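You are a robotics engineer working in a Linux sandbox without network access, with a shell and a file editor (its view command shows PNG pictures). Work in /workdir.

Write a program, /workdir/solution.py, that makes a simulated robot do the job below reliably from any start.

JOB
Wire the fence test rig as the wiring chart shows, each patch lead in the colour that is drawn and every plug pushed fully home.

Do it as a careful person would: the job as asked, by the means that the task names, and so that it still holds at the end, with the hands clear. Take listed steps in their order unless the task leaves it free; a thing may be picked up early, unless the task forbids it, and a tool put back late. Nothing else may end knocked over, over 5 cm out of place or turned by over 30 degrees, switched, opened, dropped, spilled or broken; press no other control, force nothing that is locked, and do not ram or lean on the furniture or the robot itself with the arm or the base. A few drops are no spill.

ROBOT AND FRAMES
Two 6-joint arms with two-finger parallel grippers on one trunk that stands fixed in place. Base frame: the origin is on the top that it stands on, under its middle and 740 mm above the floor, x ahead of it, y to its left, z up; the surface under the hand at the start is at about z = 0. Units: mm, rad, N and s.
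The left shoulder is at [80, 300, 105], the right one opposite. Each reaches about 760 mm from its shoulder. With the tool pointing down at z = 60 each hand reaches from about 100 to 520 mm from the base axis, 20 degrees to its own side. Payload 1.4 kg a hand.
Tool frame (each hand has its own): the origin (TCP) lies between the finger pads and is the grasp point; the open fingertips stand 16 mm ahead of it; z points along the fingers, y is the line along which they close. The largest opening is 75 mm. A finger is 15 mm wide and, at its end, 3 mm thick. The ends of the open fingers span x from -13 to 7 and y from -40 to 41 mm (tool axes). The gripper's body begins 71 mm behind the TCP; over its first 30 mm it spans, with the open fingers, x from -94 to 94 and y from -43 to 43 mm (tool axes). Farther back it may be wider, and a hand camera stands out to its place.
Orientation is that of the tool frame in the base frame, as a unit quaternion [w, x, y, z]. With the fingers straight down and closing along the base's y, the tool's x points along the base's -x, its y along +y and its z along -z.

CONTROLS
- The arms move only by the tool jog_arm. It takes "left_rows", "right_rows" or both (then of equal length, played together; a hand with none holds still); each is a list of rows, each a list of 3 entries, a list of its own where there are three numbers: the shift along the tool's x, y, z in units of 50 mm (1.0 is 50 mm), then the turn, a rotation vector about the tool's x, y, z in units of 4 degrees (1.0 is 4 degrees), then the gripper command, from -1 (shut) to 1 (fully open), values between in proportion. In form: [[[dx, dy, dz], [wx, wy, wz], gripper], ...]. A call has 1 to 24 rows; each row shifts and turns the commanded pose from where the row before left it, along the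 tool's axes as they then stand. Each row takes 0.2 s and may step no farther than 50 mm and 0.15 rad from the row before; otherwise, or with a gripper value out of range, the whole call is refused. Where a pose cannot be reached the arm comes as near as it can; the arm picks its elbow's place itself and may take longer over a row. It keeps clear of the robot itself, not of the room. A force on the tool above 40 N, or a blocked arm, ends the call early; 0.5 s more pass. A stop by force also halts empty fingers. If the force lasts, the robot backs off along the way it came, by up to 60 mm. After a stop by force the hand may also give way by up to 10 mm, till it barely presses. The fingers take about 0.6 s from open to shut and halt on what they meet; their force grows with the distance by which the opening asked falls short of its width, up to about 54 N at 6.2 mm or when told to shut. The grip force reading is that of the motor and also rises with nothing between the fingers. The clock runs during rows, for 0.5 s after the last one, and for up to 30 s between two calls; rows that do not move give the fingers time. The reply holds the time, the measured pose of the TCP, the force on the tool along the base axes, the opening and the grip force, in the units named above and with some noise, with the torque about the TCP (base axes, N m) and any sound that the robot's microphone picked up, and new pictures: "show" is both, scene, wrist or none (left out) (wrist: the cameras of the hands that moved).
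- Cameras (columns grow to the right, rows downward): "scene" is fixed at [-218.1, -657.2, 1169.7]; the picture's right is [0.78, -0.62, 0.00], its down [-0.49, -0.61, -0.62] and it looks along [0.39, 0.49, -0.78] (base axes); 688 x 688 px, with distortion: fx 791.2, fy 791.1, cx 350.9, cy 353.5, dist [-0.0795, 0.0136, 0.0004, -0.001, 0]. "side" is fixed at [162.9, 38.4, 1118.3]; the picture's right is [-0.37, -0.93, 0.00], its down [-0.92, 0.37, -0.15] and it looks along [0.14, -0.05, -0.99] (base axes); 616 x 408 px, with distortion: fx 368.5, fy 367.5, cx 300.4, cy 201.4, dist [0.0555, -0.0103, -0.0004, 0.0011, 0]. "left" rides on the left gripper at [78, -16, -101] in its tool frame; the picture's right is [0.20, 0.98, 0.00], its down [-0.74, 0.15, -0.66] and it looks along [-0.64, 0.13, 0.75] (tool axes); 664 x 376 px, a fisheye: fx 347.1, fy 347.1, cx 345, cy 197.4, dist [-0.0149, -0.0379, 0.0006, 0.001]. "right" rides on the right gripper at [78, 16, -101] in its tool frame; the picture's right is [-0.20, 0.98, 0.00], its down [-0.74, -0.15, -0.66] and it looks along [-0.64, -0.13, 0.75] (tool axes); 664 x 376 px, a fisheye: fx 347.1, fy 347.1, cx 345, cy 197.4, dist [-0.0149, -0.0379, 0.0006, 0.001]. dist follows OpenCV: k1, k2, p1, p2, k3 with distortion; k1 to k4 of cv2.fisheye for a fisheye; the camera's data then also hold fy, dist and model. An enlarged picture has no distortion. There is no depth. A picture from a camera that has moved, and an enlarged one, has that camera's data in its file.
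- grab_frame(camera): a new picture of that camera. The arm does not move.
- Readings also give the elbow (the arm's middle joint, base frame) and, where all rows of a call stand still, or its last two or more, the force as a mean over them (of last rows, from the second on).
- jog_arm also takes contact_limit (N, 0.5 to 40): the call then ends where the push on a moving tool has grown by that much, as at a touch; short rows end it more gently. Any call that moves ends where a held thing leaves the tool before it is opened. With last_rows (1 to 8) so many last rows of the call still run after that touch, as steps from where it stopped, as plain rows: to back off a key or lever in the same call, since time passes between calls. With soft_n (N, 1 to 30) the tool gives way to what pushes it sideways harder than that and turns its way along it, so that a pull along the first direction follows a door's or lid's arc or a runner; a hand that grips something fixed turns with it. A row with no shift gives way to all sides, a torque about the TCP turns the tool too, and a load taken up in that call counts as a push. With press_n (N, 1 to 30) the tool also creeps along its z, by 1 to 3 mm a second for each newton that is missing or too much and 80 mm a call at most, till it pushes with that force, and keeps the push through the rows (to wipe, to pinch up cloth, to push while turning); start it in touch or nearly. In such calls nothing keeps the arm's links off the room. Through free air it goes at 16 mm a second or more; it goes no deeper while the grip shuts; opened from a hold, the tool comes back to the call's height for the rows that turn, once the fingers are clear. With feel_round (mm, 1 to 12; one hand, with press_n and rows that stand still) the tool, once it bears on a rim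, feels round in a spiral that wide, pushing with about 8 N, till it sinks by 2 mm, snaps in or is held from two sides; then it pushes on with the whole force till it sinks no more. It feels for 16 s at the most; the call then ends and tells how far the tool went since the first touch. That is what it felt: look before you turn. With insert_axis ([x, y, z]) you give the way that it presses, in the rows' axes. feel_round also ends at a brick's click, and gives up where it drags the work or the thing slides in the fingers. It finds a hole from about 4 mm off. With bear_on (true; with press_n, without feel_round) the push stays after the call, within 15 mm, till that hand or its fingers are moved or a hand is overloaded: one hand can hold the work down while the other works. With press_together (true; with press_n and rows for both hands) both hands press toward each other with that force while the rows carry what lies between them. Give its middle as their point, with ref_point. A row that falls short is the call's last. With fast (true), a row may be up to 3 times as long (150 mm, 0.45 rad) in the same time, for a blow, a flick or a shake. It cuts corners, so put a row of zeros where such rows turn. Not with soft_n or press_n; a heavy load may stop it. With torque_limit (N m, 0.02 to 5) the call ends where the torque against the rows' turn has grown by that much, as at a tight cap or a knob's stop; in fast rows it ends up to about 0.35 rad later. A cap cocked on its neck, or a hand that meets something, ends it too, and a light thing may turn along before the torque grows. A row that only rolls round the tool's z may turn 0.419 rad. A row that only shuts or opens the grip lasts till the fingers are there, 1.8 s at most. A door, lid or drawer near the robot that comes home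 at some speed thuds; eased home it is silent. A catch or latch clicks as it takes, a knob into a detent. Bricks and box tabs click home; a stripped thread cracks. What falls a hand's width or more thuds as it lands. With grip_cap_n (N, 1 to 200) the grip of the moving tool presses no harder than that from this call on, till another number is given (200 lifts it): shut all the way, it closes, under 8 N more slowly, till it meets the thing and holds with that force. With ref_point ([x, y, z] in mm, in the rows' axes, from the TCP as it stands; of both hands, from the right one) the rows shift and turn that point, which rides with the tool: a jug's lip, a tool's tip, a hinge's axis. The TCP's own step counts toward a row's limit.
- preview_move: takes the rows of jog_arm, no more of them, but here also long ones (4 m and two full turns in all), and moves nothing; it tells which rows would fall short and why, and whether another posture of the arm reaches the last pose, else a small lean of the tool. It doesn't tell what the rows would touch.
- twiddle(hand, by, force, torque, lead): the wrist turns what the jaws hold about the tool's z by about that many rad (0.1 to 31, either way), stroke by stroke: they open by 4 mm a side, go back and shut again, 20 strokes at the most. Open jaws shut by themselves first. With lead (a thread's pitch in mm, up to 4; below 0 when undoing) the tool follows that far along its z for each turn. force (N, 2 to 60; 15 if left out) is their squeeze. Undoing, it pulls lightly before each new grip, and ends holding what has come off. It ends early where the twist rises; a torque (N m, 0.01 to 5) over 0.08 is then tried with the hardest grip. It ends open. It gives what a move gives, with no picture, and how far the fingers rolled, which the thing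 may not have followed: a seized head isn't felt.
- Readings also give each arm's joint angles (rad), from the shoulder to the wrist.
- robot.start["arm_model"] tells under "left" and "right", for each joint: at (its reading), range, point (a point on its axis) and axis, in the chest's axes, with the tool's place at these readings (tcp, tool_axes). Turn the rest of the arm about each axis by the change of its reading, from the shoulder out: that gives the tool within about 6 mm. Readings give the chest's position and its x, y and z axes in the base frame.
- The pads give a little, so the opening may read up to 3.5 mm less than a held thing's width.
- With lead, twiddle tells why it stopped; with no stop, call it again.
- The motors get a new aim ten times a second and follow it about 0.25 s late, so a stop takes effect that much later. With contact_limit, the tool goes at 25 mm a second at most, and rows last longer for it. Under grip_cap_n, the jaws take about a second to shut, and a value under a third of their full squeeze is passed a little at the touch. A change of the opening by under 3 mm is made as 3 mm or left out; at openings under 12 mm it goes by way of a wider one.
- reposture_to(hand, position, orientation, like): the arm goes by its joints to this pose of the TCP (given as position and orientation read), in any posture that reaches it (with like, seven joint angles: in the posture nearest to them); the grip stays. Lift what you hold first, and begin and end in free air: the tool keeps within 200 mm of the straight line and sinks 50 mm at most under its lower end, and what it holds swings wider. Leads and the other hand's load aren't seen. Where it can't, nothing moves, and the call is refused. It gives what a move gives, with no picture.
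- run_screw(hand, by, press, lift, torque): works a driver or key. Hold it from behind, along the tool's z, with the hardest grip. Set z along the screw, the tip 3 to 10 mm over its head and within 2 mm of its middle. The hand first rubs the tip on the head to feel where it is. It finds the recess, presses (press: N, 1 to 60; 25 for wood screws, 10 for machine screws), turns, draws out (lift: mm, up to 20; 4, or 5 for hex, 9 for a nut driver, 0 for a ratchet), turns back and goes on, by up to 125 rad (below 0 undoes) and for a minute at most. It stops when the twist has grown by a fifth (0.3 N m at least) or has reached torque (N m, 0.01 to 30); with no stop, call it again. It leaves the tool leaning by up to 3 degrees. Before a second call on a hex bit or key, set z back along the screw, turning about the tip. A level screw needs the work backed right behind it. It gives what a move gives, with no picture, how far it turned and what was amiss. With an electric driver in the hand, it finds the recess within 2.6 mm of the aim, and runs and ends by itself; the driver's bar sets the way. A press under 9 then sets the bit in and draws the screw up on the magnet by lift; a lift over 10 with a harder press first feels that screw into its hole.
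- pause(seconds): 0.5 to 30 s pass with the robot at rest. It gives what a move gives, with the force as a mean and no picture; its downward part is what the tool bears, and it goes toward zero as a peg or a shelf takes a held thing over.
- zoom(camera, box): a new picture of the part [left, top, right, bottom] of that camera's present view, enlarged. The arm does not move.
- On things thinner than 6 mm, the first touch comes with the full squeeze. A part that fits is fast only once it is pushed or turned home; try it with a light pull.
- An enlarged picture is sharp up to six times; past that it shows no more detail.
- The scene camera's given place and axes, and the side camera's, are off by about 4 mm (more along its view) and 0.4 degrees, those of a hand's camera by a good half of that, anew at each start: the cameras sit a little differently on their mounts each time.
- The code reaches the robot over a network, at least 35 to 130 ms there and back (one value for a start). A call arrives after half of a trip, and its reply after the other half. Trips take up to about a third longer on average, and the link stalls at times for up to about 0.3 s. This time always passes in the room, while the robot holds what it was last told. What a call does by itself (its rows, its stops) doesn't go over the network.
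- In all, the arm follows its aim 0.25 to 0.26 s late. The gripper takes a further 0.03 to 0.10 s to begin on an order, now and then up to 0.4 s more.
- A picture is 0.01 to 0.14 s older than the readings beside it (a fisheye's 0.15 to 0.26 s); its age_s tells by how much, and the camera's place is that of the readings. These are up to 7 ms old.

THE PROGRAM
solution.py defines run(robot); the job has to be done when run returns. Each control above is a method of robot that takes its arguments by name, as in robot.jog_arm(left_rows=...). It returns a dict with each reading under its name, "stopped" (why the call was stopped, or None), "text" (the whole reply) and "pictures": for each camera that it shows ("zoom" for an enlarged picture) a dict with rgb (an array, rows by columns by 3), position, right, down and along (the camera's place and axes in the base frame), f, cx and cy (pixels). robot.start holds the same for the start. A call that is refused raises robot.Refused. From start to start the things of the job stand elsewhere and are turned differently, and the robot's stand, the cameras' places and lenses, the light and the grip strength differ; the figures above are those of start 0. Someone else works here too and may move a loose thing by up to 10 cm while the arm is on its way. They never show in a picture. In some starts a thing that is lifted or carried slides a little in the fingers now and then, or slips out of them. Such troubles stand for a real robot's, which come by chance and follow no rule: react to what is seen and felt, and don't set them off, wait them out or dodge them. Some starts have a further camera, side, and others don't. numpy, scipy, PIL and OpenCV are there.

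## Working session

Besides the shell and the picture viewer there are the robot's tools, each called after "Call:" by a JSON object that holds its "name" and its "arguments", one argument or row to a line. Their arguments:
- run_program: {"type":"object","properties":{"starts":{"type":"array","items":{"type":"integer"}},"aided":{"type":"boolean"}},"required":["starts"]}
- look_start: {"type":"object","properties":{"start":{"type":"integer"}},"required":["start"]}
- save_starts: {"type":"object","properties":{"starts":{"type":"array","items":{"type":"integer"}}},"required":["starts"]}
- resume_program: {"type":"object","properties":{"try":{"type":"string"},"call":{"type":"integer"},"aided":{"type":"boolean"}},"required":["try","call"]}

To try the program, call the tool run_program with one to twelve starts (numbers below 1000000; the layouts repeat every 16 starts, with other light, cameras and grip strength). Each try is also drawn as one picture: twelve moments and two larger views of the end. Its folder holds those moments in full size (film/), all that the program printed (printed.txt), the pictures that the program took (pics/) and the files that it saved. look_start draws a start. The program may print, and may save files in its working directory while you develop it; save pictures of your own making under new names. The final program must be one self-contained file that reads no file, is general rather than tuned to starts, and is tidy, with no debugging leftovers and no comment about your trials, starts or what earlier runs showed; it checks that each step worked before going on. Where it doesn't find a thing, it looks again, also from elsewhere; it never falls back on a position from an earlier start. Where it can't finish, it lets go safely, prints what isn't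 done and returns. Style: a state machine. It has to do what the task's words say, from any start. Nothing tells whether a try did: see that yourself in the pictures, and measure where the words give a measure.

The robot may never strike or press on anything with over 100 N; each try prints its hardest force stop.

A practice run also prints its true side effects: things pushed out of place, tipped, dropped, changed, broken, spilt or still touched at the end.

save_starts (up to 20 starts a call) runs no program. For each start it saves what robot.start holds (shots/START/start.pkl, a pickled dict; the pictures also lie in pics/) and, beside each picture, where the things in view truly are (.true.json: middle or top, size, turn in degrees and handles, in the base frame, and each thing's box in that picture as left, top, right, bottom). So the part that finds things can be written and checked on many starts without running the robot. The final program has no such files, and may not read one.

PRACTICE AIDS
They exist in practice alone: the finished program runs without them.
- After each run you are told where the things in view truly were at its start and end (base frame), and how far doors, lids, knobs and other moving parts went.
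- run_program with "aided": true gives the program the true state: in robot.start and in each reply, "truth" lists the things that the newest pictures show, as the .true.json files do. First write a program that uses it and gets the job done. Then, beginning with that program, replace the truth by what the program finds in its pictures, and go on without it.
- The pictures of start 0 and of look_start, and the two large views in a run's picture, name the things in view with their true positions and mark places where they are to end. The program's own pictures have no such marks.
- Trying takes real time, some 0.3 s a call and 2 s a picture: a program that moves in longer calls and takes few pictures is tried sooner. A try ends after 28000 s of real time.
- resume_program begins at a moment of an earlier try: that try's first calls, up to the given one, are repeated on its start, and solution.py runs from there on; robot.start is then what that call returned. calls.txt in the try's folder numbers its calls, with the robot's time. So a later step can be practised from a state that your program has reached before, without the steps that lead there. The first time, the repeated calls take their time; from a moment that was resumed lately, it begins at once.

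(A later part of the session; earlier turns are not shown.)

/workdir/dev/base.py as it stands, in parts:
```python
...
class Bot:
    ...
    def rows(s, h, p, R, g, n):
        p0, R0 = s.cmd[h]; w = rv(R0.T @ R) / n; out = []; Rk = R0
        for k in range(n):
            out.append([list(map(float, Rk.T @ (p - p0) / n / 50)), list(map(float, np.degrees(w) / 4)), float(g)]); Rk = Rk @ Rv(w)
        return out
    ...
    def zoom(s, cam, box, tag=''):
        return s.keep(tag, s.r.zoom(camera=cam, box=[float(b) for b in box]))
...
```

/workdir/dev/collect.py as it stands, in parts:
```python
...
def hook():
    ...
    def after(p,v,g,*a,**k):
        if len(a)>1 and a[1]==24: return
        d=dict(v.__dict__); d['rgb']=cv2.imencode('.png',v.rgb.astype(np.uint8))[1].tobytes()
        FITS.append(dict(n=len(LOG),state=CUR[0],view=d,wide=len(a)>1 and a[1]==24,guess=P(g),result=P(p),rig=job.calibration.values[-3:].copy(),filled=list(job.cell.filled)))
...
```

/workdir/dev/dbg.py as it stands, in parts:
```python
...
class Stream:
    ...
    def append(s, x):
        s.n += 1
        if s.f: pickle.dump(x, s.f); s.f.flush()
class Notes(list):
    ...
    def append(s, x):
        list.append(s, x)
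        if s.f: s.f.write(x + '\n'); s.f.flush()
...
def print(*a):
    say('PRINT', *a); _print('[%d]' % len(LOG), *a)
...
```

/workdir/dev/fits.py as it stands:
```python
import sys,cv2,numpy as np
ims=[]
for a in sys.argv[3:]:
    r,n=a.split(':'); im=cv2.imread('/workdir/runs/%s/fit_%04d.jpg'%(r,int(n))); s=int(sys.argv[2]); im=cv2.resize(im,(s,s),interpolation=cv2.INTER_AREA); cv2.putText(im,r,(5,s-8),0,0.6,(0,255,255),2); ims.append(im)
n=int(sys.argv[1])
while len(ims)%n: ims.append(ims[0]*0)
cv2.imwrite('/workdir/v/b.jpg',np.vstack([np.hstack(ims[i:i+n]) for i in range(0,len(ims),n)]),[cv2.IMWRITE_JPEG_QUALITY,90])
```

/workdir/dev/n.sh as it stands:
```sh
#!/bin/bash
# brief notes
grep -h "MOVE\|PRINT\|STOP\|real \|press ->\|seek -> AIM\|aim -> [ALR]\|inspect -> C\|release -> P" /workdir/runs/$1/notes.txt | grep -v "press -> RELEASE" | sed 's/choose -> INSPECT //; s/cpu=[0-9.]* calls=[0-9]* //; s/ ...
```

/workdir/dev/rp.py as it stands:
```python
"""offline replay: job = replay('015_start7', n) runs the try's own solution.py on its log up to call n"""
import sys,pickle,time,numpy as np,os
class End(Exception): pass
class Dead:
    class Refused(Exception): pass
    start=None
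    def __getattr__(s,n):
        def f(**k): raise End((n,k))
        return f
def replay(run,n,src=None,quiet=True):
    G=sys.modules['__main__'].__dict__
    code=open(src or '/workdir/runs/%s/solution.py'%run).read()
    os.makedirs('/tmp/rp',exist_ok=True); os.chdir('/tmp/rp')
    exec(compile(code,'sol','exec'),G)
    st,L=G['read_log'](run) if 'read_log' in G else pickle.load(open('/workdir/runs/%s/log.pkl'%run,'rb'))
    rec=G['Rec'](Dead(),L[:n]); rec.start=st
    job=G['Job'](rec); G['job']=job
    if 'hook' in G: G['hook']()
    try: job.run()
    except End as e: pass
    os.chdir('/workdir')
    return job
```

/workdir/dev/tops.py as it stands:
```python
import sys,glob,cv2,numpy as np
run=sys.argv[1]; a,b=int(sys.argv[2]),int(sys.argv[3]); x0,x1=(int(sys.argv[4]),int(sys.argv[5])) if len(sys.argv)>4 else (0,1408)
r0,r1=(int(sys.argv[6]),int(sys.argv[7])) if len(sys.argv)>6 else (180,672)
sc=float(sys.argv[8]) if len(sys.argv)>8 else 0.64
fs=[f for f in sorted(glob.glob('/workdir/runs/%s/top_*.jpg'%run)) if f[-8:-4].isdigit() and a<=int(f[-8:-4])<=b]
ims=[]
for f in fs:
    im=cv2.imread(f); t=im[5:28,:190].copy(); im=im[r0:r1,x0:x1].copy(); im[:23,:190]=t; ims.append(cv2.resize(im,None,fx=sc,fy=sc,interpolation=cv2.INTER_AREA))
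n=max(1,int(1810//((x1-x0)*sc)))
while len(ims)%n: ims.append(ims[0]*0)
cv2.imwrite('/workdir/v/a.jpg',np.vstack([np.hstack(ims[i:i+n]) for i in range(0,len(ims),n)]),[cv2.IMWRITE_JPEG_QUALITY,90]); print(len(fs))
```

View /workdir/v/b.jpg

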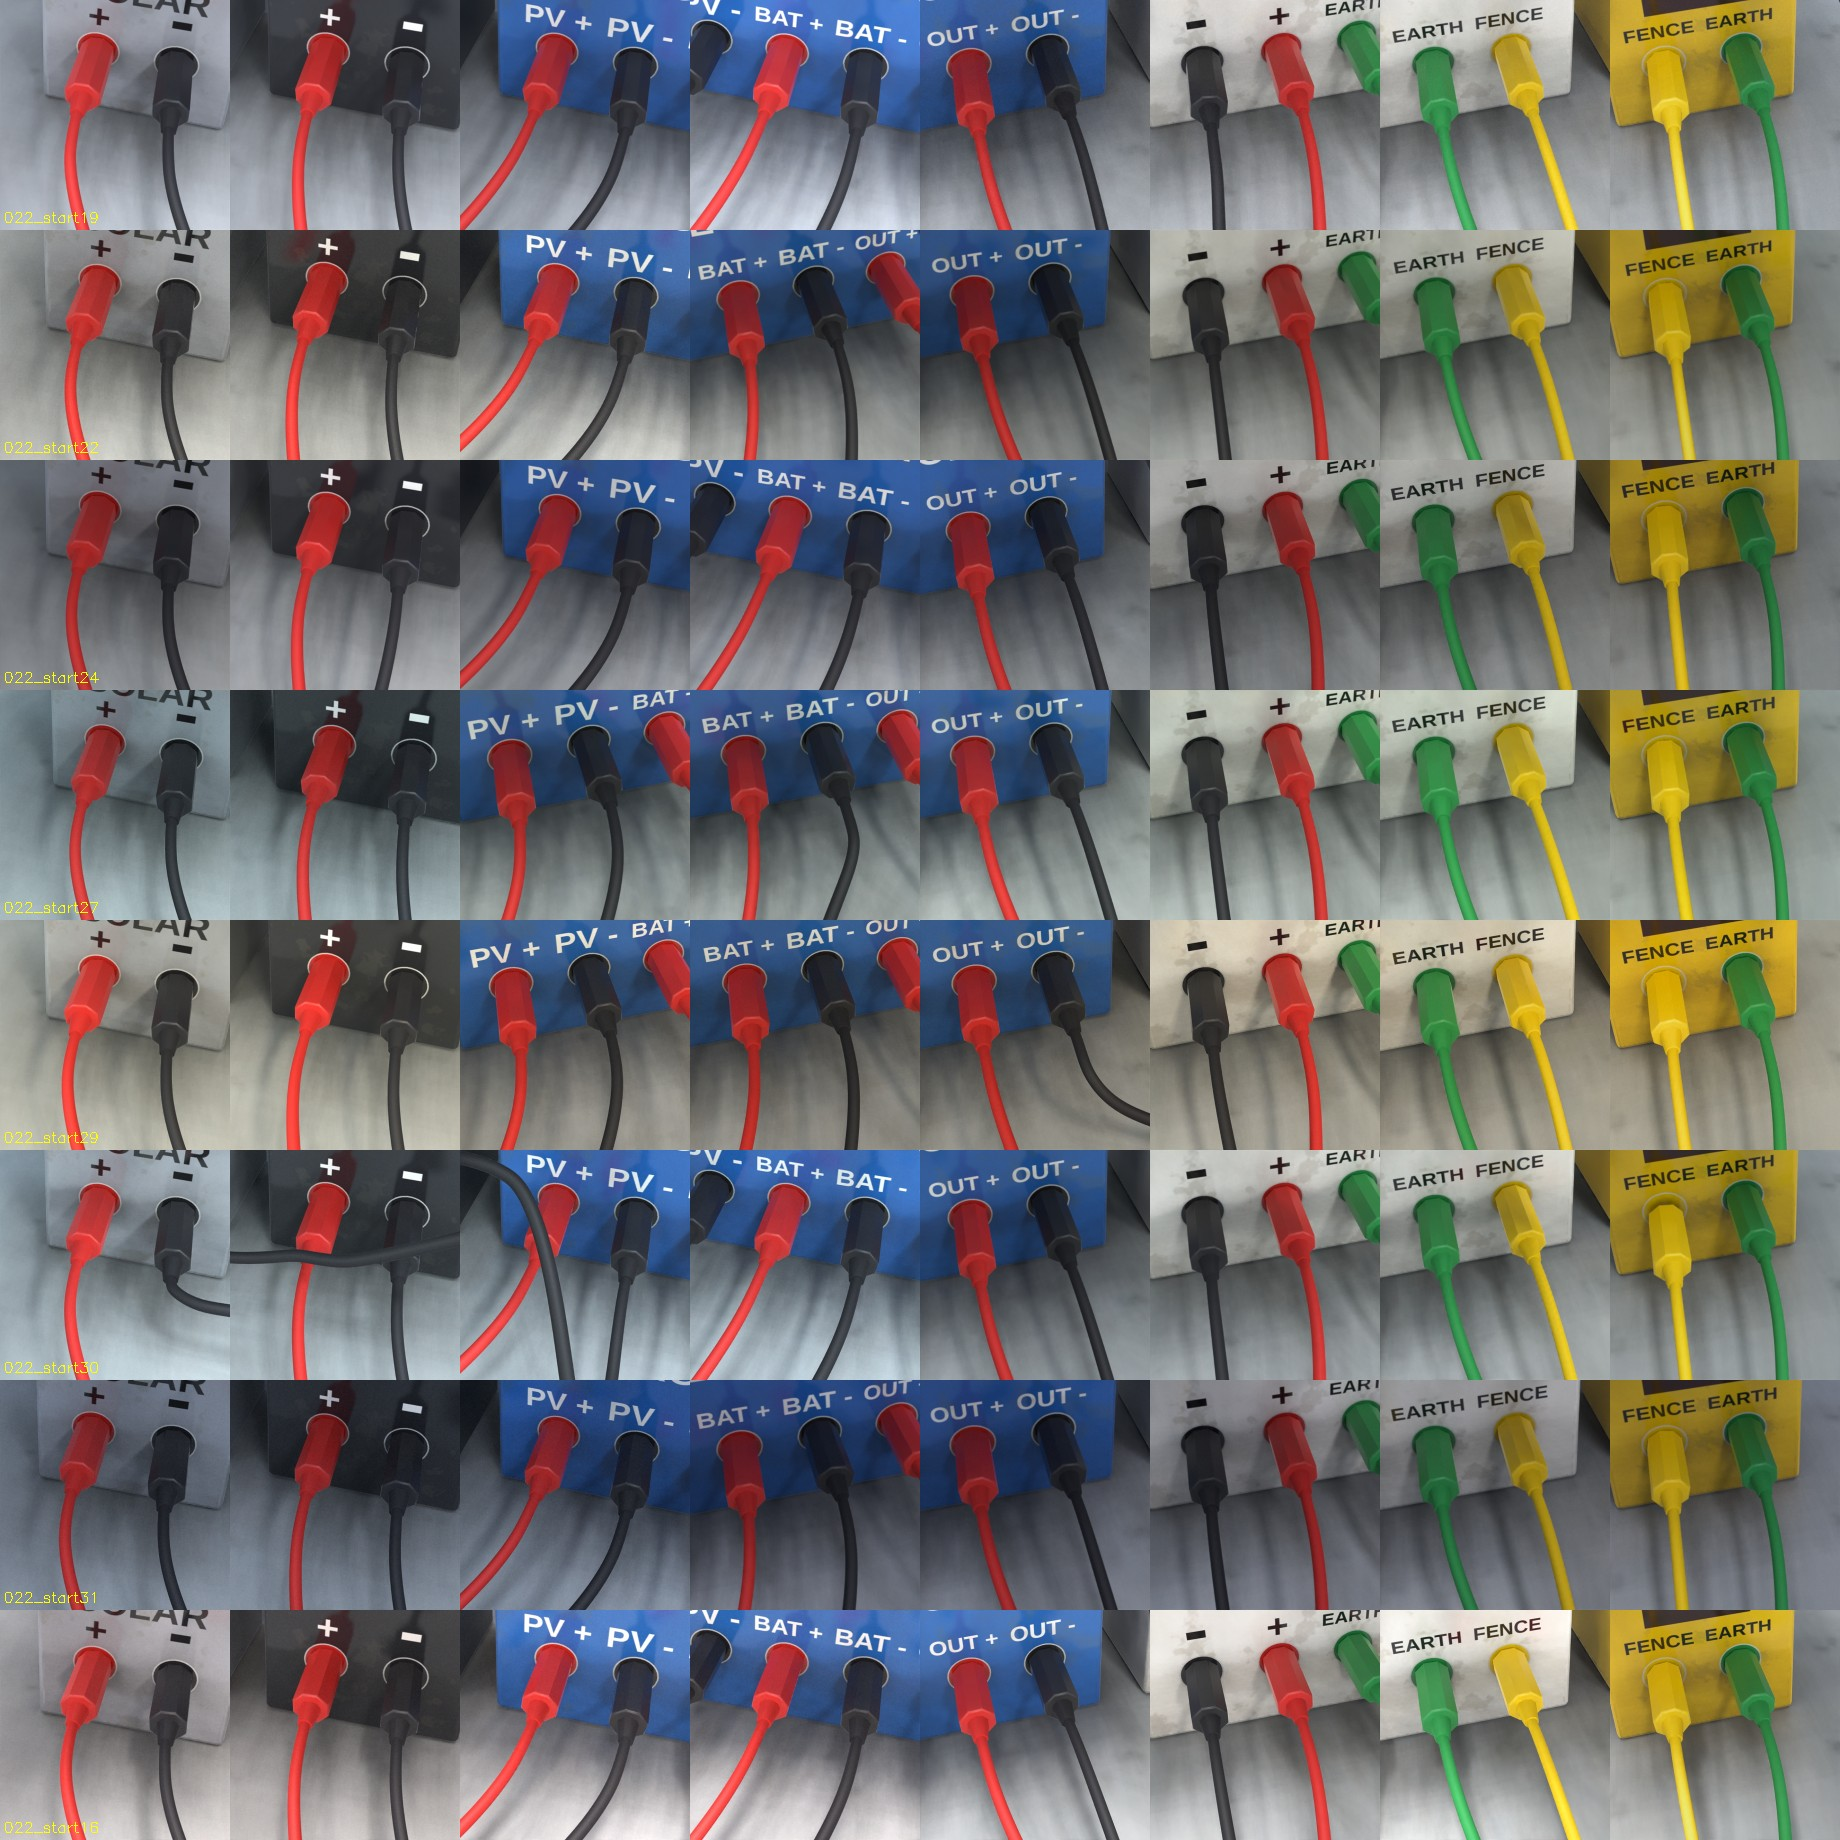

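```bash
cd /workdir && sed -n '279,303p' runs/022_start30/notes.txt | cut -c1-170; tail -9 runs/022_start30/notes.txt | cut -c1-170; python - <<'EOF'
import cv2,numpy as np,glob
ims=[cv2.imread(f) for f in sorted(glob.glob('/workdir/runs/022_start30/fit_038*.jpg'))+sorted(glob.glob('/workdir/runs/022_start30/fit_*.jpg'))[-1:]]
ims+= [cv2.imread('/workdir/runs/022_start30/pics/735_zoom.png')[::-1,::-1]]
ims+= [cv2.imread(sorted(glob.glob('/workdir/runs/022_start16/pics/*zoom.png'))[-1])[::-1,::-1]]
ims=[cv2.resize(i,(600,600)) for i in ims]
while len(ims)%3: ims.append(ims[0]*0)
cv2.imwrite('/workdir/v/b.jpg',np.vstack([np.hstack(ims[i:i+3]) for i in range(0,len(ims),3)]))
EOF
```

```text
[367] survey -> CHOOSE t=808 cpu=2.0 calls=6 
[367] choose -> INSPECT t=808 cpu=1.5 calls=0 MOVE 14: right yellow end 1 u=766 hd=-52 -> METER FENCE 
[370]   settle err [ 0.6  0.4 -0.1] fric [1.9 7.6 9.  5.9 4.2 3.3]
[371]   fit 0.84 yellow [ 329.3 -400.9    8.9] moved [-3.6  3.   2. ] [ 5.3 -0.2  1.2] in hand [  7.4   2.2 -34.7]
[371] inspect -> GRASP t=816 cpu=0.7 calls=4 
[372]   slide err [-0.7 -0.  -1.6] [-0.3  0.3 -0.1] tipz 18.9
[373]   slide err [-1.2 -0.6  1.3] [-0.3  0.3 -0.3] tipz 2.9
[374]   grip 0.0 13.2 58.5
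[375]   slide err [-0.3 -0.9  0.2] [-0.3 -0.  -0.2] tipz 3.8
[375] grasp -> AIM t=822 cpu=0.0 calls=4 
[378]   settle err [-0.3  0.  -1.4] fric [ 1.6  8.1 10.9  6.4  3.6  3.3]
[379]   fit 0.83 yellow [ 377.2 -289.9   34.1] moved [ 0.9 -0.1  0.5] [ 7.8 -0.1  0.1] in hand [ 12.1  -0.1 -10.6]
[379]   ring [-0.   0.5  0.3]
[379] aim -> SEEK t=832 cpu=2.2 calls=4 tip [-9.5 -0.7 -1.4]
[382]   push (10.0, 10.0, 2) [12.6 -0.3  1.5] [-5.34, 0.27, -4.83]
[382] seek -> PRESS t=840 cpu=0.1 calls=3 tip [12.6 -0.3  1.5]
[383]   push (12.0, 26.0, 4) [13.5 -0.9 -0.2] None
[384]   push (12.0, 30.0, 4) [14.1 -0.8  0.1] None
[385]   fit 0.86 yellow [ 400.2 -289.9   35.4] moved [-0.7  0.1  0.2] [ 0.3 -0.   0.2] in hand [ 11.5  -0.  -10.4]
[385] press -> RELEASE t=847 cpu=0.3 calls=3 
[386]   grip 24.0 24.3 0.0
[387]   fit 0.89 yellow [ 399.2 -289.7   35.4] moved [-1.1 -0.1 -1. ] [-0.4  0.  -0.2] in hand [ 10.4  -0.  -11.5]
[388]   slide err [ 2.   0.8 -0.3] [ 0.3 -0.4  0.1] tipz 59.7
[388] release -> SURVEY t=850 cpu=0.5 calls=3 
[392] survey -> CHOOSE t=857 cpu=1.3 calls=4 
[675]   fit 0.86 green [ 404.  -324.7   35.5] moved [ 2.2 -1.2  0.5] [-2.5 -1.  -0.1] in hand [ 74.3 -18.9 -50.3]
[675] check -> RESEAT t=1449 cpu=4.9 calls=17 
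[675] reseat -> CHOOSE t=1449 cpu=0.0 calls=0 
[675] choose -> FINISH t=1449 cpu=0.0 calls=0 
[676] PRINT The rig is wired as the chart shows.
[676]    left [-0.2  0.1  0.2  2.3 -1.3 -0.9] [ 0.3 -0.1  0.2] [-1.  -0.5  0.3] [-0.   0.3  0. ] [-3.6]
[676]    right [ 1.   0.6 -0.3  2.3  2.  -2.7] [-0.  -0.1  0.3] [-2.9  0.1  3.5] [ 0.1  0.3 -0.1] [-2.8]
[676] finish -> DONE t=1453 cpu=0.1 calls=1 [413.5 360.5   0.2] tips 4 posts 102 sightings [11, 8, 6, 7, 6, 4, 8, 6, 7, 13, 10, 7, 5, 6, 5, 4, 5, 6, 6, 4, 6, 4, 3, 6, 4, 
[676] real 2710 s, cpu 204 s, 380 MB
```

View /workdir/v/b.jpg

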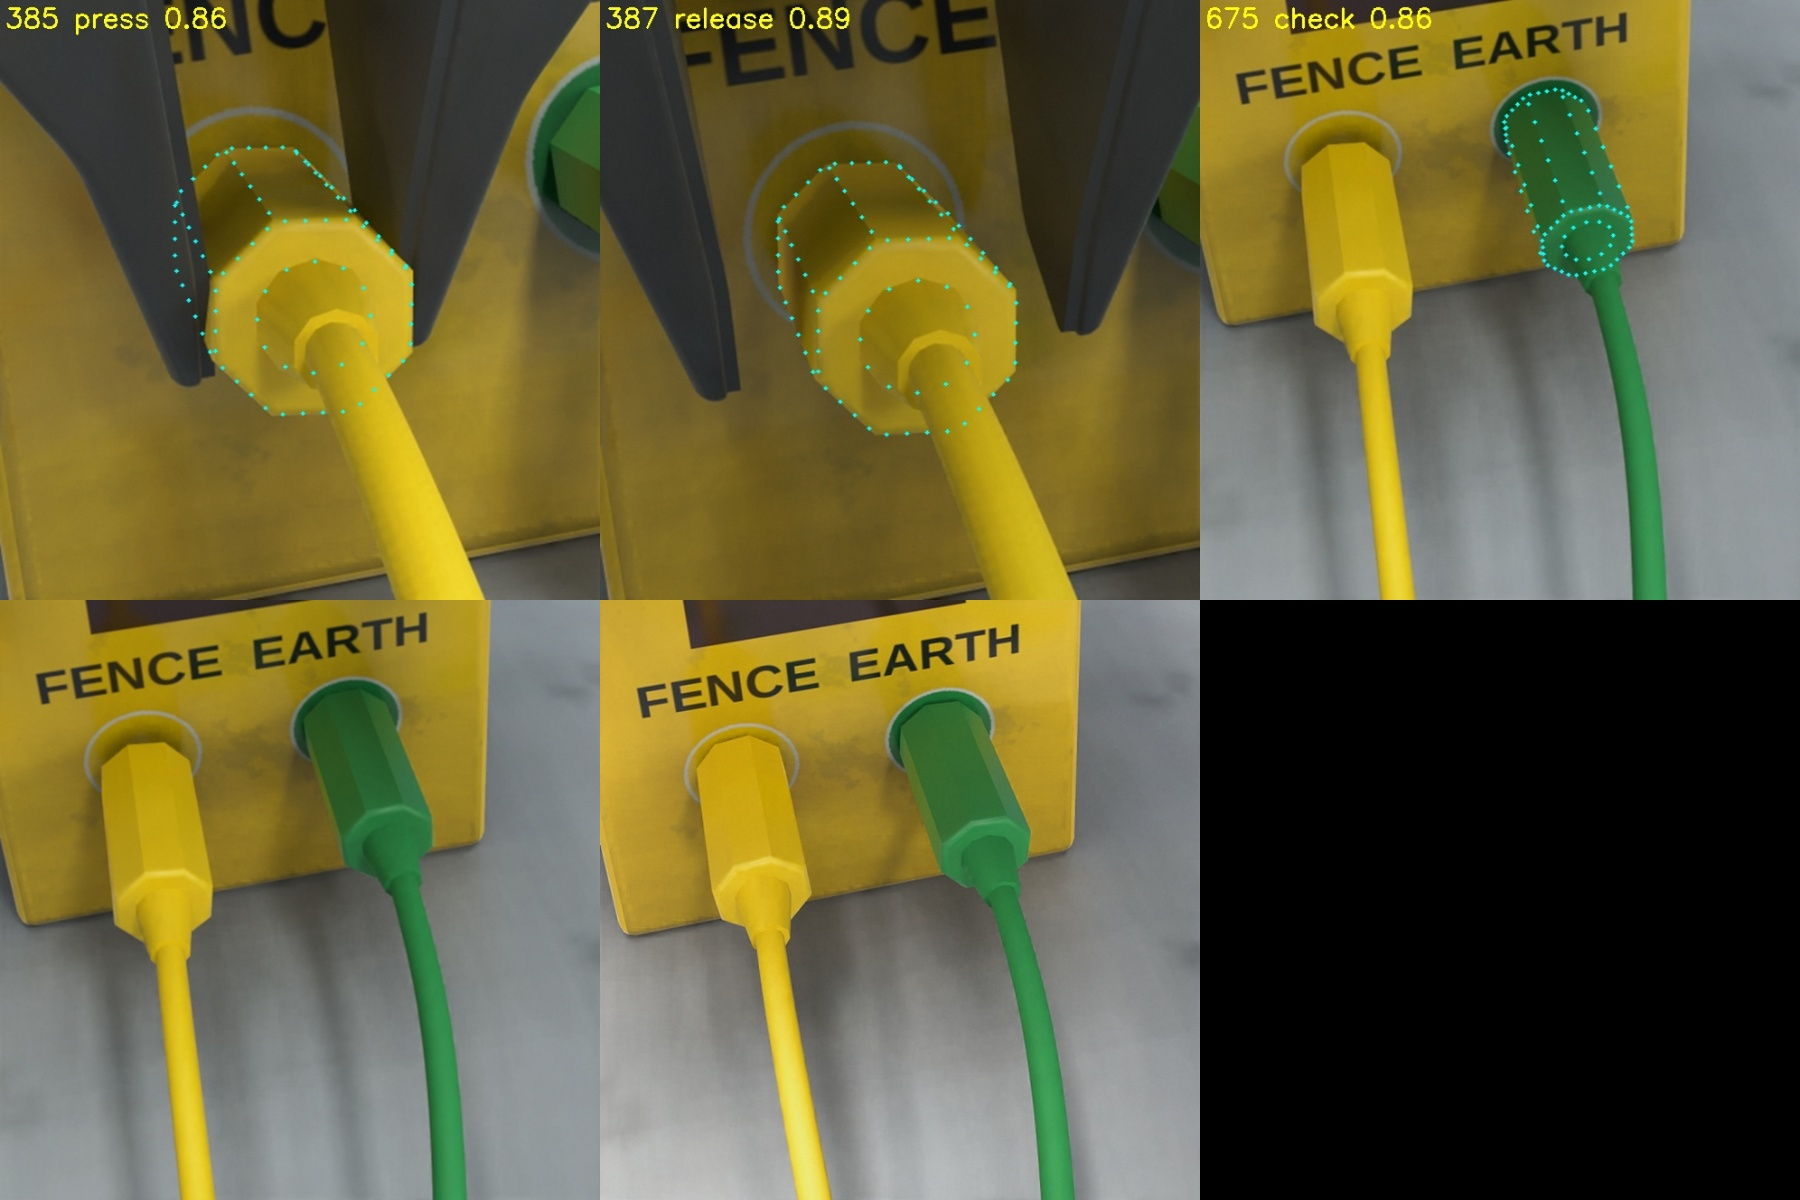

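```bash
cd /workdir && python - <<'EOF'
import glob,re,collections
C=collections.Counter(); rows=[]
for f in sorted(glob.glob('runs/0[12][09-9]_start*/notes.txt')+glob.glob('runs/022*/notes.txt')):
    sock=None; seq=[]; hand=None
    for l in open(f):
        m=re.search(r'MOVE \d+: (\w+) .*-> (.*)',l)
        if m: hand,sock=m.group(1),m.group(2).strip()
        m=re.search(r'push \((\S+), (\S+), \d\) (\[.*?\])',l)
        if m: seq.append((float(m.group(2)),m.group(3)))
        if 'heard snap' in l: seq.append('snap')
        if re.search(r'press -> |seek -> AIM',l):
            k=tuple(x if x=='snap' else x[0] for x in seq); C[k]+=1
            if k!=(10.,'snap',26.): rows.append((f.split('/')[1],l.split()[0],hand,sock,seq))
            seq=[]
for k,v in C.most_common(): print(v,k)
for r in rows:
    if any(x!='snap' and x[0]>20 for x in r[4]): print(r[:4],[x if x=='snap' else '%d%s'%x for x in r[4]])
EOF
```

```text
276 (10.0, 'snap', 26.0)
7 (10.0, 0.0)
4 (10.0, 26.0, 'snap', 30.0)
3 (10.0, 26.0, 0.0)
1 (10.0, 26.0, 30.0, 34.0, 0.0)
1 (10.0, 26.0)
1 (26.0,)
1 (10.0, 26.0, 30.0)
('019_start7', '[190]', 'right', 'ENERGISER -') ['10[13.9 -3.1  1.6]', '26[11.3 -1.5  0.6]', '30[11.2 -1.4  0.5]', '34[11.1 -1.5  0.7]', '0[-10.3   0.6  -0.7]']
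('019_start7', '[518]', 'left', 'BATTERY +') ['10[11.3 -0.5 -0.1]', '26[11.9 -0.2 -1.6]', 'snap', '30[15.8  0.4 -1.1]']
('020_start1', '[589]', 'left', 'PV -') ['10[5.9 6.7 2.8]', '26[17.   6.2  0.5]']
('020_start9', '[570]', 'left', 'PV -') ['10[ 5.9 -0.4  1.4]', '26[ 4.2 -0.7 -1.9]', '0[-13.1  -0.1  -6. ]']
('022_start19', '[265]', 'right', 'METER EARTH') ['10[5.8 1.9 4.8]', '26[ 7.4 -0.6 -0.2]', 'snap', '30[17.5  1.4  0.8]']
('022_start19', '[482]', 'left', 'ENERGISER -') ['26[13.9  1.9  2.8]']
('022_start22', '[451]', 'right', 'ENERGISER EARTH') ['10[11.4 -1.8  1.8]', '26[11.1 -0.8  0.2]', 'snap', '30[14.9 -0.   0.5]']
('022_start24', '[264]', 'right', 'METER EARTH') ['10[ 6.5 -0.3  3.6]', '26[ 4.9  0.1 -0.7]', '0[-12.6   0.1   1.7]']
('022_start30', '[289]', 'right', 'METER EARTH') ['10[ 6.  -0.3  0.2]', '26[ 4.1 -0.8 -5. ]', '0[-11.5  -1.1   0.6]']
('022_start30', '[385]', 'right', 'METER FENCE') ['10[12.6 -0.3  1.5]', '26[13.5 -0.9 -0.2]', '30[14.1 -0.8  0.1]']
('022_start30', '[655]', 'left', 'SOLAR +') ['10[12.8 -0.5  1. ]', '26[11.9  1.5 -0.4]', 'snap', '30[16.5  1.8 -0.1]']
```

```bash
cd /workdir && cat dev/f1.py; sed -i "s/d=dict(v.__dict__); d\['rgb'\]=/d=dict(v.__dict__); d.pop('image',0); d['rgb']=/; s/if len(a)>1 and a\[1\]==24: return/if len(a)>1 and a[1] in (24,200): return/" dev/collect.py; export OMP_NUM_THREADS=1 OPENBLAS_NUM_THREADS=1; (nohup sh -c 'for s in 30 19 24 16; do python dev/collect.py 022_start$s; done' > /dev/null 2>/tmp/c1.err &) ; (nohup sh -c 'for s in 29 31 27 22; do python dev/collect.py 022_start$s; done' >/dev/null 2>/tmp/c2.err &); sed -n '/^\[46[5-9]\]/p;/^\[4[78][0-9]\]/p' runs/022_start19/notes.txt | cut -c1-160 | head -40
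```

```text
exec(open('/workdir/dev/t.py').read())
def mk(d):
    v=View.__new__(View); d=dict(d); r=d.pop('rgb'); v.__dict__.update(d); v.image=cv2.imdecode(np.frombuffer(r,np.uint8),1) if isinstance(r,bytes) else r; v.size=np.array(v.image.shape[1::-1]); return v
def fits(run,state=None,ns=None):
    F,M=pickle.load(open('/workdir/dev/data_%s.pkl'%run,'rb')); seen=set()
    for f in F:
        if f['view'] is not None and (state is None or f['state']==state) and (ns is None or f['n'] in ns) and (f['n'] not in seen or f['state']=='check'):
            seen.add(f['n']); yield f,mk(f['view']),Plug(*f['guess']),Plug(*f['result'])
def dif(p,g): return np.r_[(p.position-g.position)@g.axes,np.degrees(turn_vector(g.axes.T@p.axes))].round(1)
def tile(v,p,t,s=380):
    im=draw_fit(v,p)[::-1,::-1]; im=cv2.resize(im,(s,s),interpolation=cv2.INTER_AREA); cv2.putText(im,'%s %.2f'%(t,p.score),(5,20),0,0.6,(0,255,255),2); return im
[468]   settle err [-2.7  2.7 -5.5] fric [2.9 4.8 5.5 5.2 6.2 7.5]
[469]   fit 0.85 black [444.3 -99.4  30.4] moved [0.5 0.3 1. ] [ 7.7 -0.1 -0.5] in hand [ 11.4   0.3 -10.6]
[469]   ring [ 0.  -0.3  1. ]
[469] aim -> AIM t=1127 cpu=1.6 calls=5 tip [-12.3   3.3  -6. ]
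[470]   slide err [-0.8  0.9 -1. ] [ 0.2  0.  -0. ] tipz 29.8
[472]   settle err [ 0.  -0.2 -0.3] fric [1.9 5.3 5.8 6.8 4.2 7.1]
[473]   fit 0.84 black [ 446.5 -103.1   35.9] moved [-0.1  0.1  0.1] [ 0.1 -0.   0. ] in hand [ 11.3   0.4 -10.5]
[473]   ring [ 0.  -0.4  1.4]
[473] aim -> SEEK t=1132 cpu=0.4 calls=4 tip [-10.1  -0.2  -0.5]
[476]   push (10.0, 10.0, 2) [13.5  3.7  0.2] [-12.99, 5.46, -2.05]
[476] seek -> PRESS t=1142 cpu=0.1 calls=3 tip [13.5  3.7  0.2]
[477] heard snap
[477]   push (12.0, 26.0, 4) [14.9  0.7 -0.1] None
[477] press -> RELEASE t=1145 cpu=0.0 calls=1 
[478]   grip 24.0 24.1 0.0
[479]   fit 0.74 black [ 468.5 -102.6   38. ] moved [-3.  -0.5 -2.4] [ 0.7 -3.  -0.1] in hand [  8.4   0.3 -13. ]
[480]   grip 0.0 13.3 52.7
[480] release -> PRESS t=1148 cpu=0.4 calls=3 
[481]   push (12.0, 26.0, 4) [13.9  1.9  2.8] None
[482]   fit 0.88 black [ 472.3 -100.3   37.3] moved [ 1.9 -0.1 -2. ] [0.9 2.7 0.4] in hand [ 10.4   0.4 -14.8]
[482] press -> RELEASE t=1151 cpu=0.3 calls=2 
[483]   grip 24.0 23.4 0.1
[484]   fit 0.87 black [ 471.  -100.6   37. ] moved [-0.7 -0.1 -0.1] [-0.7 -0.8 -0.1] in hand [  9.7   0.3 -15. ]
[485]   slide err [0.4 1.7 6.6] [-0.4 -0.4  0.4] tipz 73.2
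[485] release -> SURVEY t=1154 cpu=0.4 calls=3 
[489] survey -> CHOOSE t=1162 cpu=1.3 calls=4 
[489] choose -> INSPECT t=1162 cpu=1.9 calls=0 MOVE 20: left black end 0 u=-107 hd=36 -> None RELAY u=47 d=148 hd=-22 tilt 0.7 False
```

```bash
cd /workdir && bash dev/n.sh 022_start29 | tail -22; bash dev/n.sh 022_start30 | tail -10; python dev/tops.py 022_start29 560 790 300 1000 260 660 0.85
```

```text
[448] t=1082 MOVE 17: right red end 0 u=100 hd=81 -> BATTERY + 
[473] t=1136 MOVE 18: left black end 1 u=-23 hd=31 -> None RELAY u=68 d=120 hd=-24 tilt 0.3 False
[493] t=1193 MOVE 19: left black end 1 u=68 hd=-22 -> PV - 
[517] t=1240 MOVE 20: left black end 0 u=38 hd=52 -> SOLAR - 
[540] t=1294 MOVE 21: left red end 0 u=-164 hd=-3 -> None RELAY u=-12 d=100 hd=-24 tilt 0.7 False
[561] t=1345 MOVE 22: left red end 1 u=57 hd=-31 -> PV + 
[586] t=1394 MOVE 23: left red end 0 u=-10 hd=59 -> SOLAR + 
[609] t=1443 MOVE 24: right red end 0 u=798 hd=-16 -> None RELAY u=358 d=124 hd=-24 tilt 0.7 False
[634] t=1508 MOVE 25: right red end 1 u=384 hd=1 -> ENERGISER + 
[642] aim -> LAY_DOWN t=1523 tip [-95.9 123.5 -26.6]
[651] t=1541 MOVE 26: right red end 1 u=427 hd=0 -> ENERGISER + 
[655] PRINT Could not make out a red plug
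[661] t=1568 MOVE 27: right red end 1 u=424 hd=-5 -> ENERGISER + 
[665] PRINT crossed
[665] inspect -> CHOOSE t=1576 
[665] t=1576 MOVE 28: right red end 0 u=341 hd=17 -> None RELAY u=755 d=130 hd=-1 tilt 0.7 False
[688] t=1635 MOVE 29: right red end 0 u=756 hd=-0 -> None RELAY u=358 d=124 hd=-24 tilt 0.7 False
[711] t=1698 MOVE 30: right red end 0 u=360 hd=-23 -> OUT + 
[734] t=1744 MOVE 31: right red end 1 u=411 hd=-25 -> None shift u=505 d=127 hd=-30 tilt 0.3 False
[752] t=1785 MOVE 32: right red end 1 u=511 hd=-45 -> ENERGISER + 
[790] PRINT The rig is wired as the chart shows.
[790] real 3108 s, cpu 269 s, 366 MB
[529] t=1155 MOVE 21: left black end 0 u=55 hd=64 -> SOLAR - 
[554] t=1205 MOVE 22: left red end 0 u=-165 hd=-0 -> None RELAY u=-12 d=100 hd=-23 tilt 0.7 False
[575] t=1253 MOVE 23: left red end 1 u=71 hd=-31 -> PV + 
[583] aim -> LAY_DOWN t=1268 tip [-98.4 149.4 -27.4]
[591] t=1286 MOVE 24: left red end 0 u=-14 hd=-22 -> None RELAY u=-12 d=100 hd=-23 tilt 0.7 False
[609] t=1327 MOVE 25: left red end 1 u=72 hd=-30 -> PV + 
[621] aim -> AIM t=1350 tip [-8.   3.3 -6.3]
[638] t=1382 MOVE 26: left red end 0 u=-8 hd=61 -> SOLAR + 
[676] PRINT The rig is wired as the chart shows.
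[676] real 2710 s, cpu 204 s, 380 MB
13
```

View /workdir/v/a.jpg

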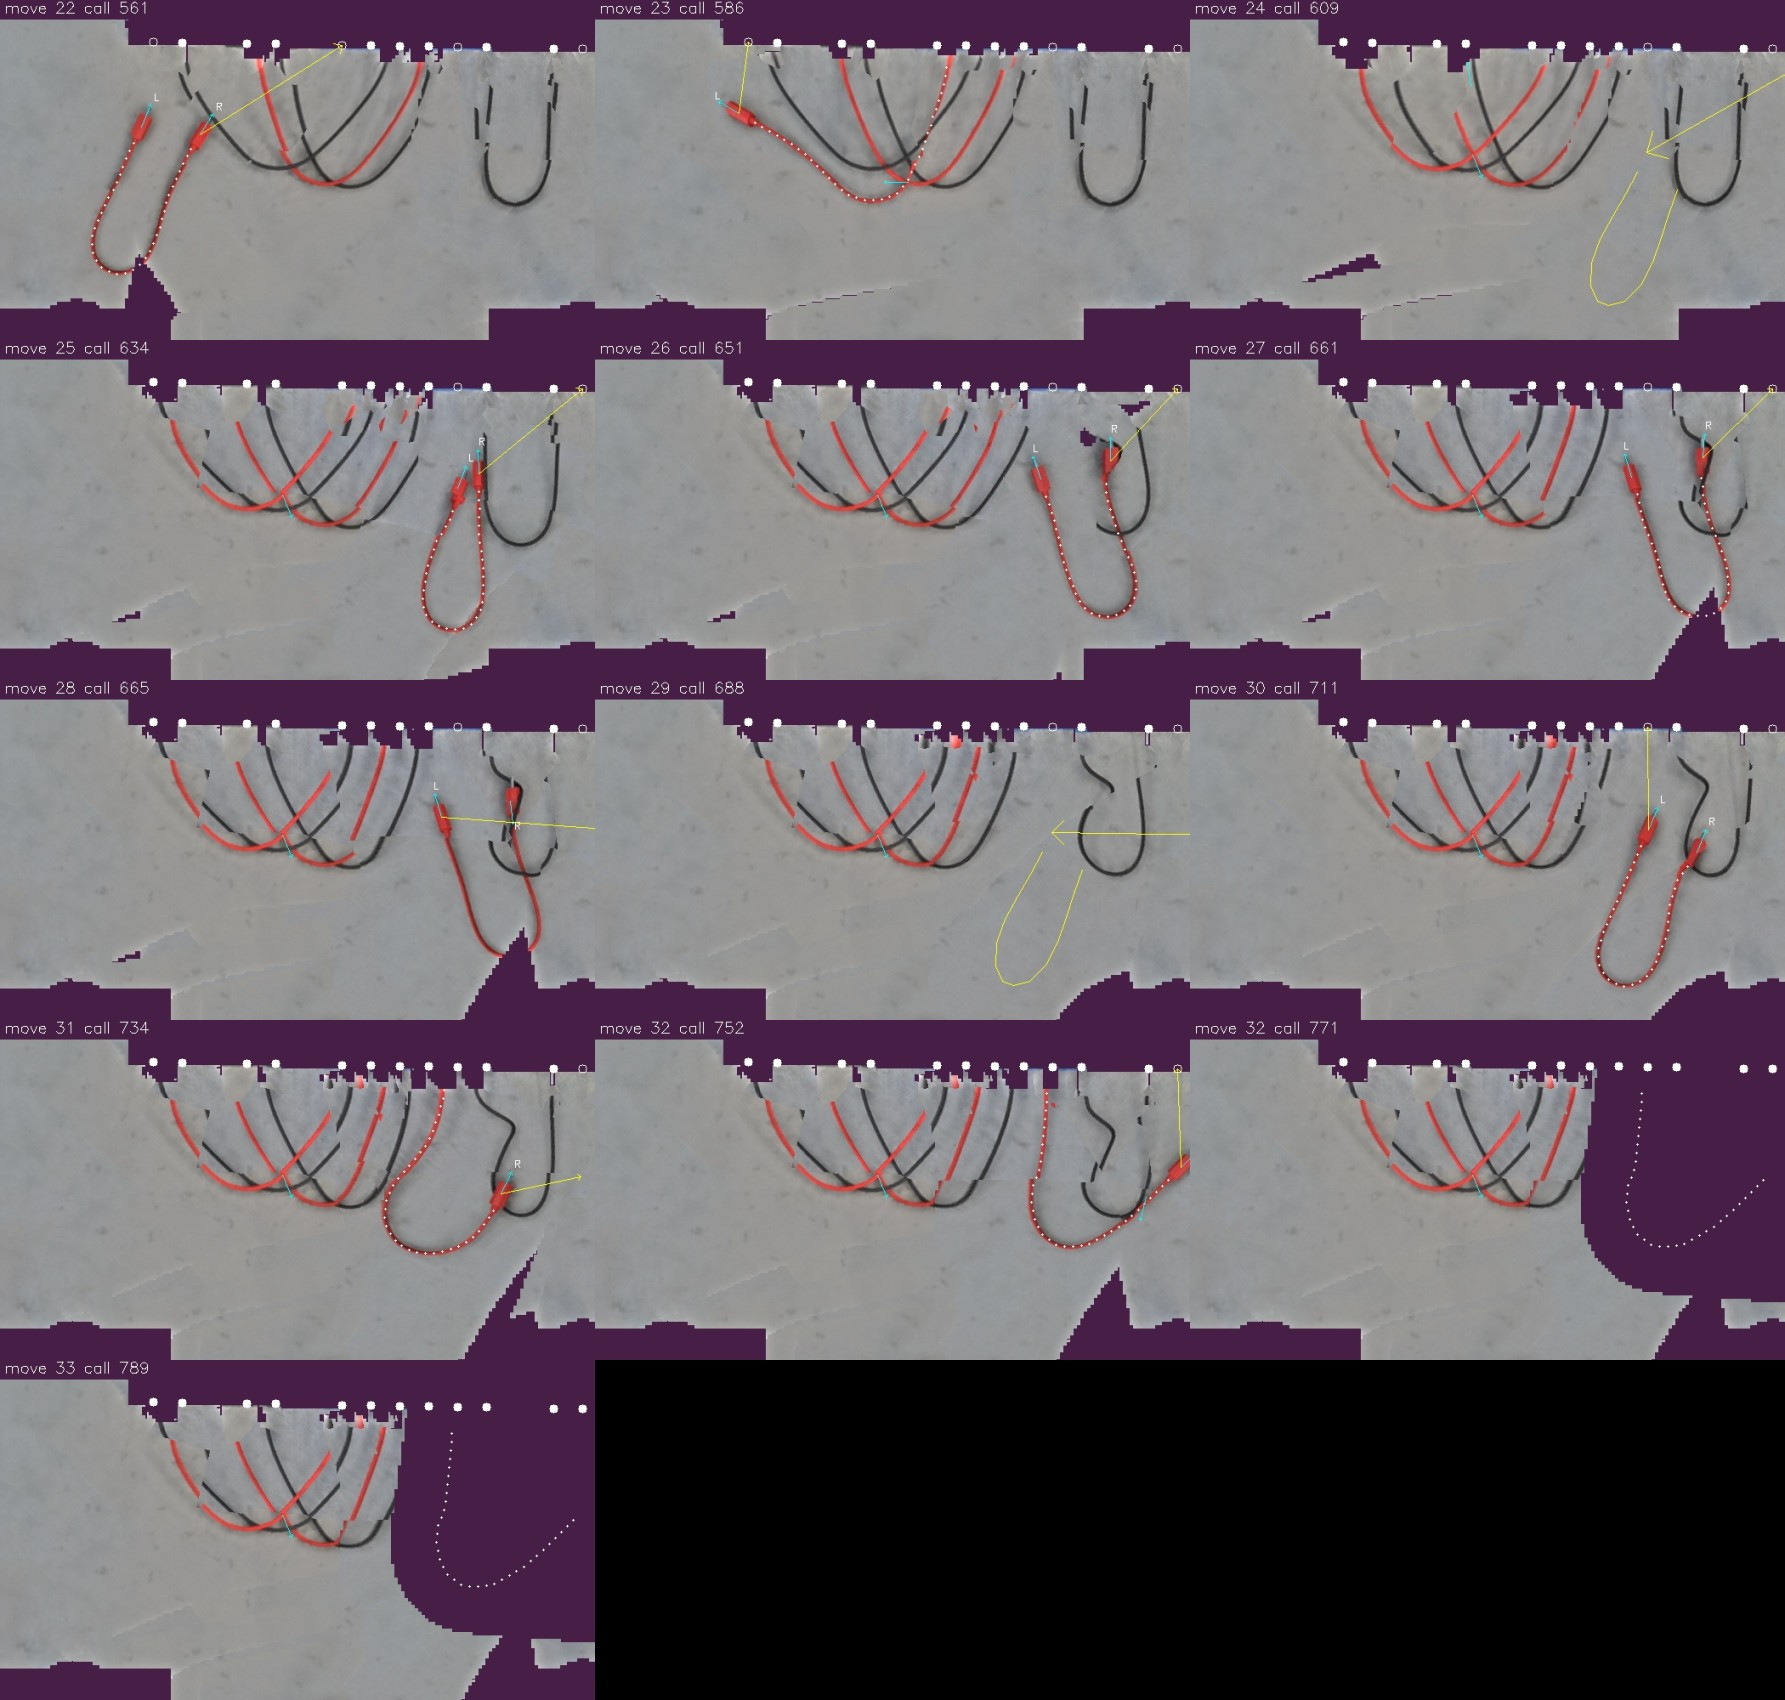

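```bash
cd /workdir && sed -n '/^\[63[4-9]\]/p;/^\[64[0-9]\]/p' runs/022_start29/notes.txt | cut -c1-160;  sed -n '/^\[57[5-9]\]/p;/^\[58[0-9]\]/p;/^\[61[0-9]\]/p;/^\[62[0-9]\]/p' runs/022_start30/notes.txt | cut -c1-160; python dev/fits.py 4 440 022_start29:638 022_start29:655 022_start29:665 022_start30:579 022_start30:613 022_start30:621 022_start31:398 022_start31:281 022_start19:88 022_start24:576 022_start24:580 022_start19:479
```

```text
[634] survey -> CHOOSE t=1508 cpu=2.6 calls=8 
[634] choose -> INSPECT t=1508 cpu=0.4 calls=0 MOVE 25: right red end 1 u=384 hd=1 -> ENERGISER + 
[637]   settle err [-0.5 -1.  -4.1] fric [1.8 5.5 7.  4.9 4.7 2.6]
[638]   fit 0.91 red [ 310.2 -174.8    9.7] moved [-3.1 -0.1  2.8] [-0.7  0.2 -0.5] in hand [  8.6   1.1 -29.8]
[638] inspect -> GRASP t=1516 cpu=0.7 calls=4 
[639]   slide err [-0.1 -0.3 -0.2] [-0.2 -0.1  0.1] tipz 21.2
[640]   slide err [6.2 4.5 6.3] [ 1.3 -1.8 -0.1] tipz 8.9
[641]   grip 0.0 13.6 51.3
[642]   slide err [4.4 2.4 4.2] [ 0.6 -1.7 -0.2] tipz 8.8
[642] grasp -> AIM t=1523 cpu=0.0 calls=4 
[642] aim -> LAY_DOWN t=1523 cpu=0.0 calls=0 tip [-95.9 123.5 -26.6]
[644]   slide err [-1.1  0.3  0.1] [0.1 0.2 0.1] tipz 9.2
[645]   grip 40.0 39.5 0.0
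[646]   slide err [-0.1 -0.   0. ] [ 0.  -0.2  0.1] tipz 34.0
[646] lay_down -> SURVEY t=1530 cpu=0.5 calls=4 
[575] survey -> CHOOSE t=1253 cpu=1.6 calls=6 
[575] choose -> INSPECT t=1253 cpu=0.5 calls=0 MOVE 23: left red end 1 u=71 hd=-31 -> PV + 
[578]   settle err [-2.   1.3 -1.2] fric [1.9 4.4 4.4 5.4 4.4 3.1]
[579]   fit 0.86 red [303.8 290.2   9.3] moved [-3.9 -0.9  2.4] [-0.9  0.2 -1.2] in hand [  9.9  -0.7 -33.1]
[579] inspect -> GRASP t=1261 cpu=0.7 calls=4 
[580]   slide err [ 1.9 -0.4  1.7] [ 0.2 -0.2  0.2] tipz 22.7
[581]   slide err [ 7.  -1.9  8.6] [-0.2 -1.9 -0.3] tipz 10.7
[582]   grip 0.0 13.2 58.0
[583]   slide err [ 8.2 -0.8  6. ] [-0.1 -2.3 -0.3] tipz 10.1
[583] grasp -> AIM t=1268 cpu=0.0 calls=4 
[583] aim -> LAY_DOWN t=1268 cpu=0.0 calls=0 tip [-98.4 149.4 -27.4]
[585]   slide err [ 0.5 -0.2  1.5] [ 0.1 -0.4 -0. ] tipz 13.0
[586]   grip 40.0 39.9 0.1
[587]   slide err [-1.8 -1.5 -1.3] [ 0.  -0.1  0. ] tipz 37.7
[587] lay_down -> SURVEY t=1274 cpu=0.5 calls=4 
[612]   settle err [ 0.7  1.  -0.1] fric [2.5 4.4 6.5 6.6 5.8 3.8]
[613]   fit 0.88 red [305.6 285.1   9.6] moved [ 2.  -2.   2.7] [-1.4  0.1  0.2] in hand [ 12.9  -3.2 -34. ]
[613] inspect -> GRASP t=1334 cpu=0.7 calls=4 
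[614]   slide err [-1.  -0.3 -3.3] [0.2 0.4 0.1] tipz 18.0
[615]   slide err [ 2.8 -0.7  2.8] [-0.1 -0.7  0.1] tipz 5.2
[616]   grip 0.0 13.2 58.0
[617]   slide err [ 5.  -1.2  3.9] [-0.1 -1.2 -0.2] tipz 8.3
[617] grasp -> AIM t=1341 cpu=0.0 calls=4 
[620]   settle err [-0.6  0.8 -2.5] fric [ 3.4  4.4  6.9 10.9  8.3  5.2]
[621]   fit 0.83 red [377.6 139.6  31.1] moved [ 2.7  0.3 -1.4] [6.4 3.4 0.4] in hand [ 10.7   0.3 -14.1]
[621]   ring [ 0.  -1.9  0.7]
[621] aim -> AIM t=1350 cpu=2.1 calls=4 tip [-8.   3.3 -6.3]
[622]   slide err [ 1.   0.6 -1.6] [0.4 0.1 0.3] tipz 31.9
[624]   settle err [-0.2  0.8 -2.4] fric [2.9 4.6 7.1 9.6 6.3 4.5]
[625]   fit 0.86 red [375.9 137.6  33.1] moved [ 0.5  0.1 -0.1] [ 0.1 -0.1 -0.1] in hand [ 11.3   0.3 -14.3]
[625]   ring [ 0.  -1.8  1.2]
[625] aim -> SEEK t=1355 cpu=0.4 calls=4 tip [-9.7  1.  -3.2]
[628]   push (10.0, 10.0, 2) [11.4  3.9  1.3] [-12.63, 4.0, -0.43]
[628] seek -> PRESS t=1364 cpu=0.1 calls=3 tip [11.4  3.9  1.3]
[629] heard snap
[629]   push (12.0, 26.0, 4) [14.3  1.   0.1] None
[629] press -> RELEASE t=1367 cpu=0.0 calls=1 [ WARN:0@0.084] global loadsave.cpp:275 findDecoder imread_('/workdir/runs/022_start31/fit_0398.jpg'): can't open/read file: check file path/integrity
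Traceback (most recent call last):
  File "/workdir/dev/fits.py", line 4, in <module>
    r,n=a.split(':'); im=cv2.imread('/workdir/runs/%s/fit_%04d.jpg'%(r,int(n))); s=int(sys.argv[2]); im=cv2.resize(im,(s,s),interpolation=cv2.INTER_AREA); cv2.putText(im,r,(5,s-8),0,0.6,(0,255,255),2); ims.append(im)
                                                                                                        ~~~~~~~~~~^^^^^^^^^^^^^^^^^^^^^^^^^^^^^^^^^^^^^^^
cv2.error: OpenCV(4.12.0) /io/opencv/modules/imgproc/src/resize.cpp:4208: error: (-215:Assertion failed) !ssize.empty() in function 'resize'
```

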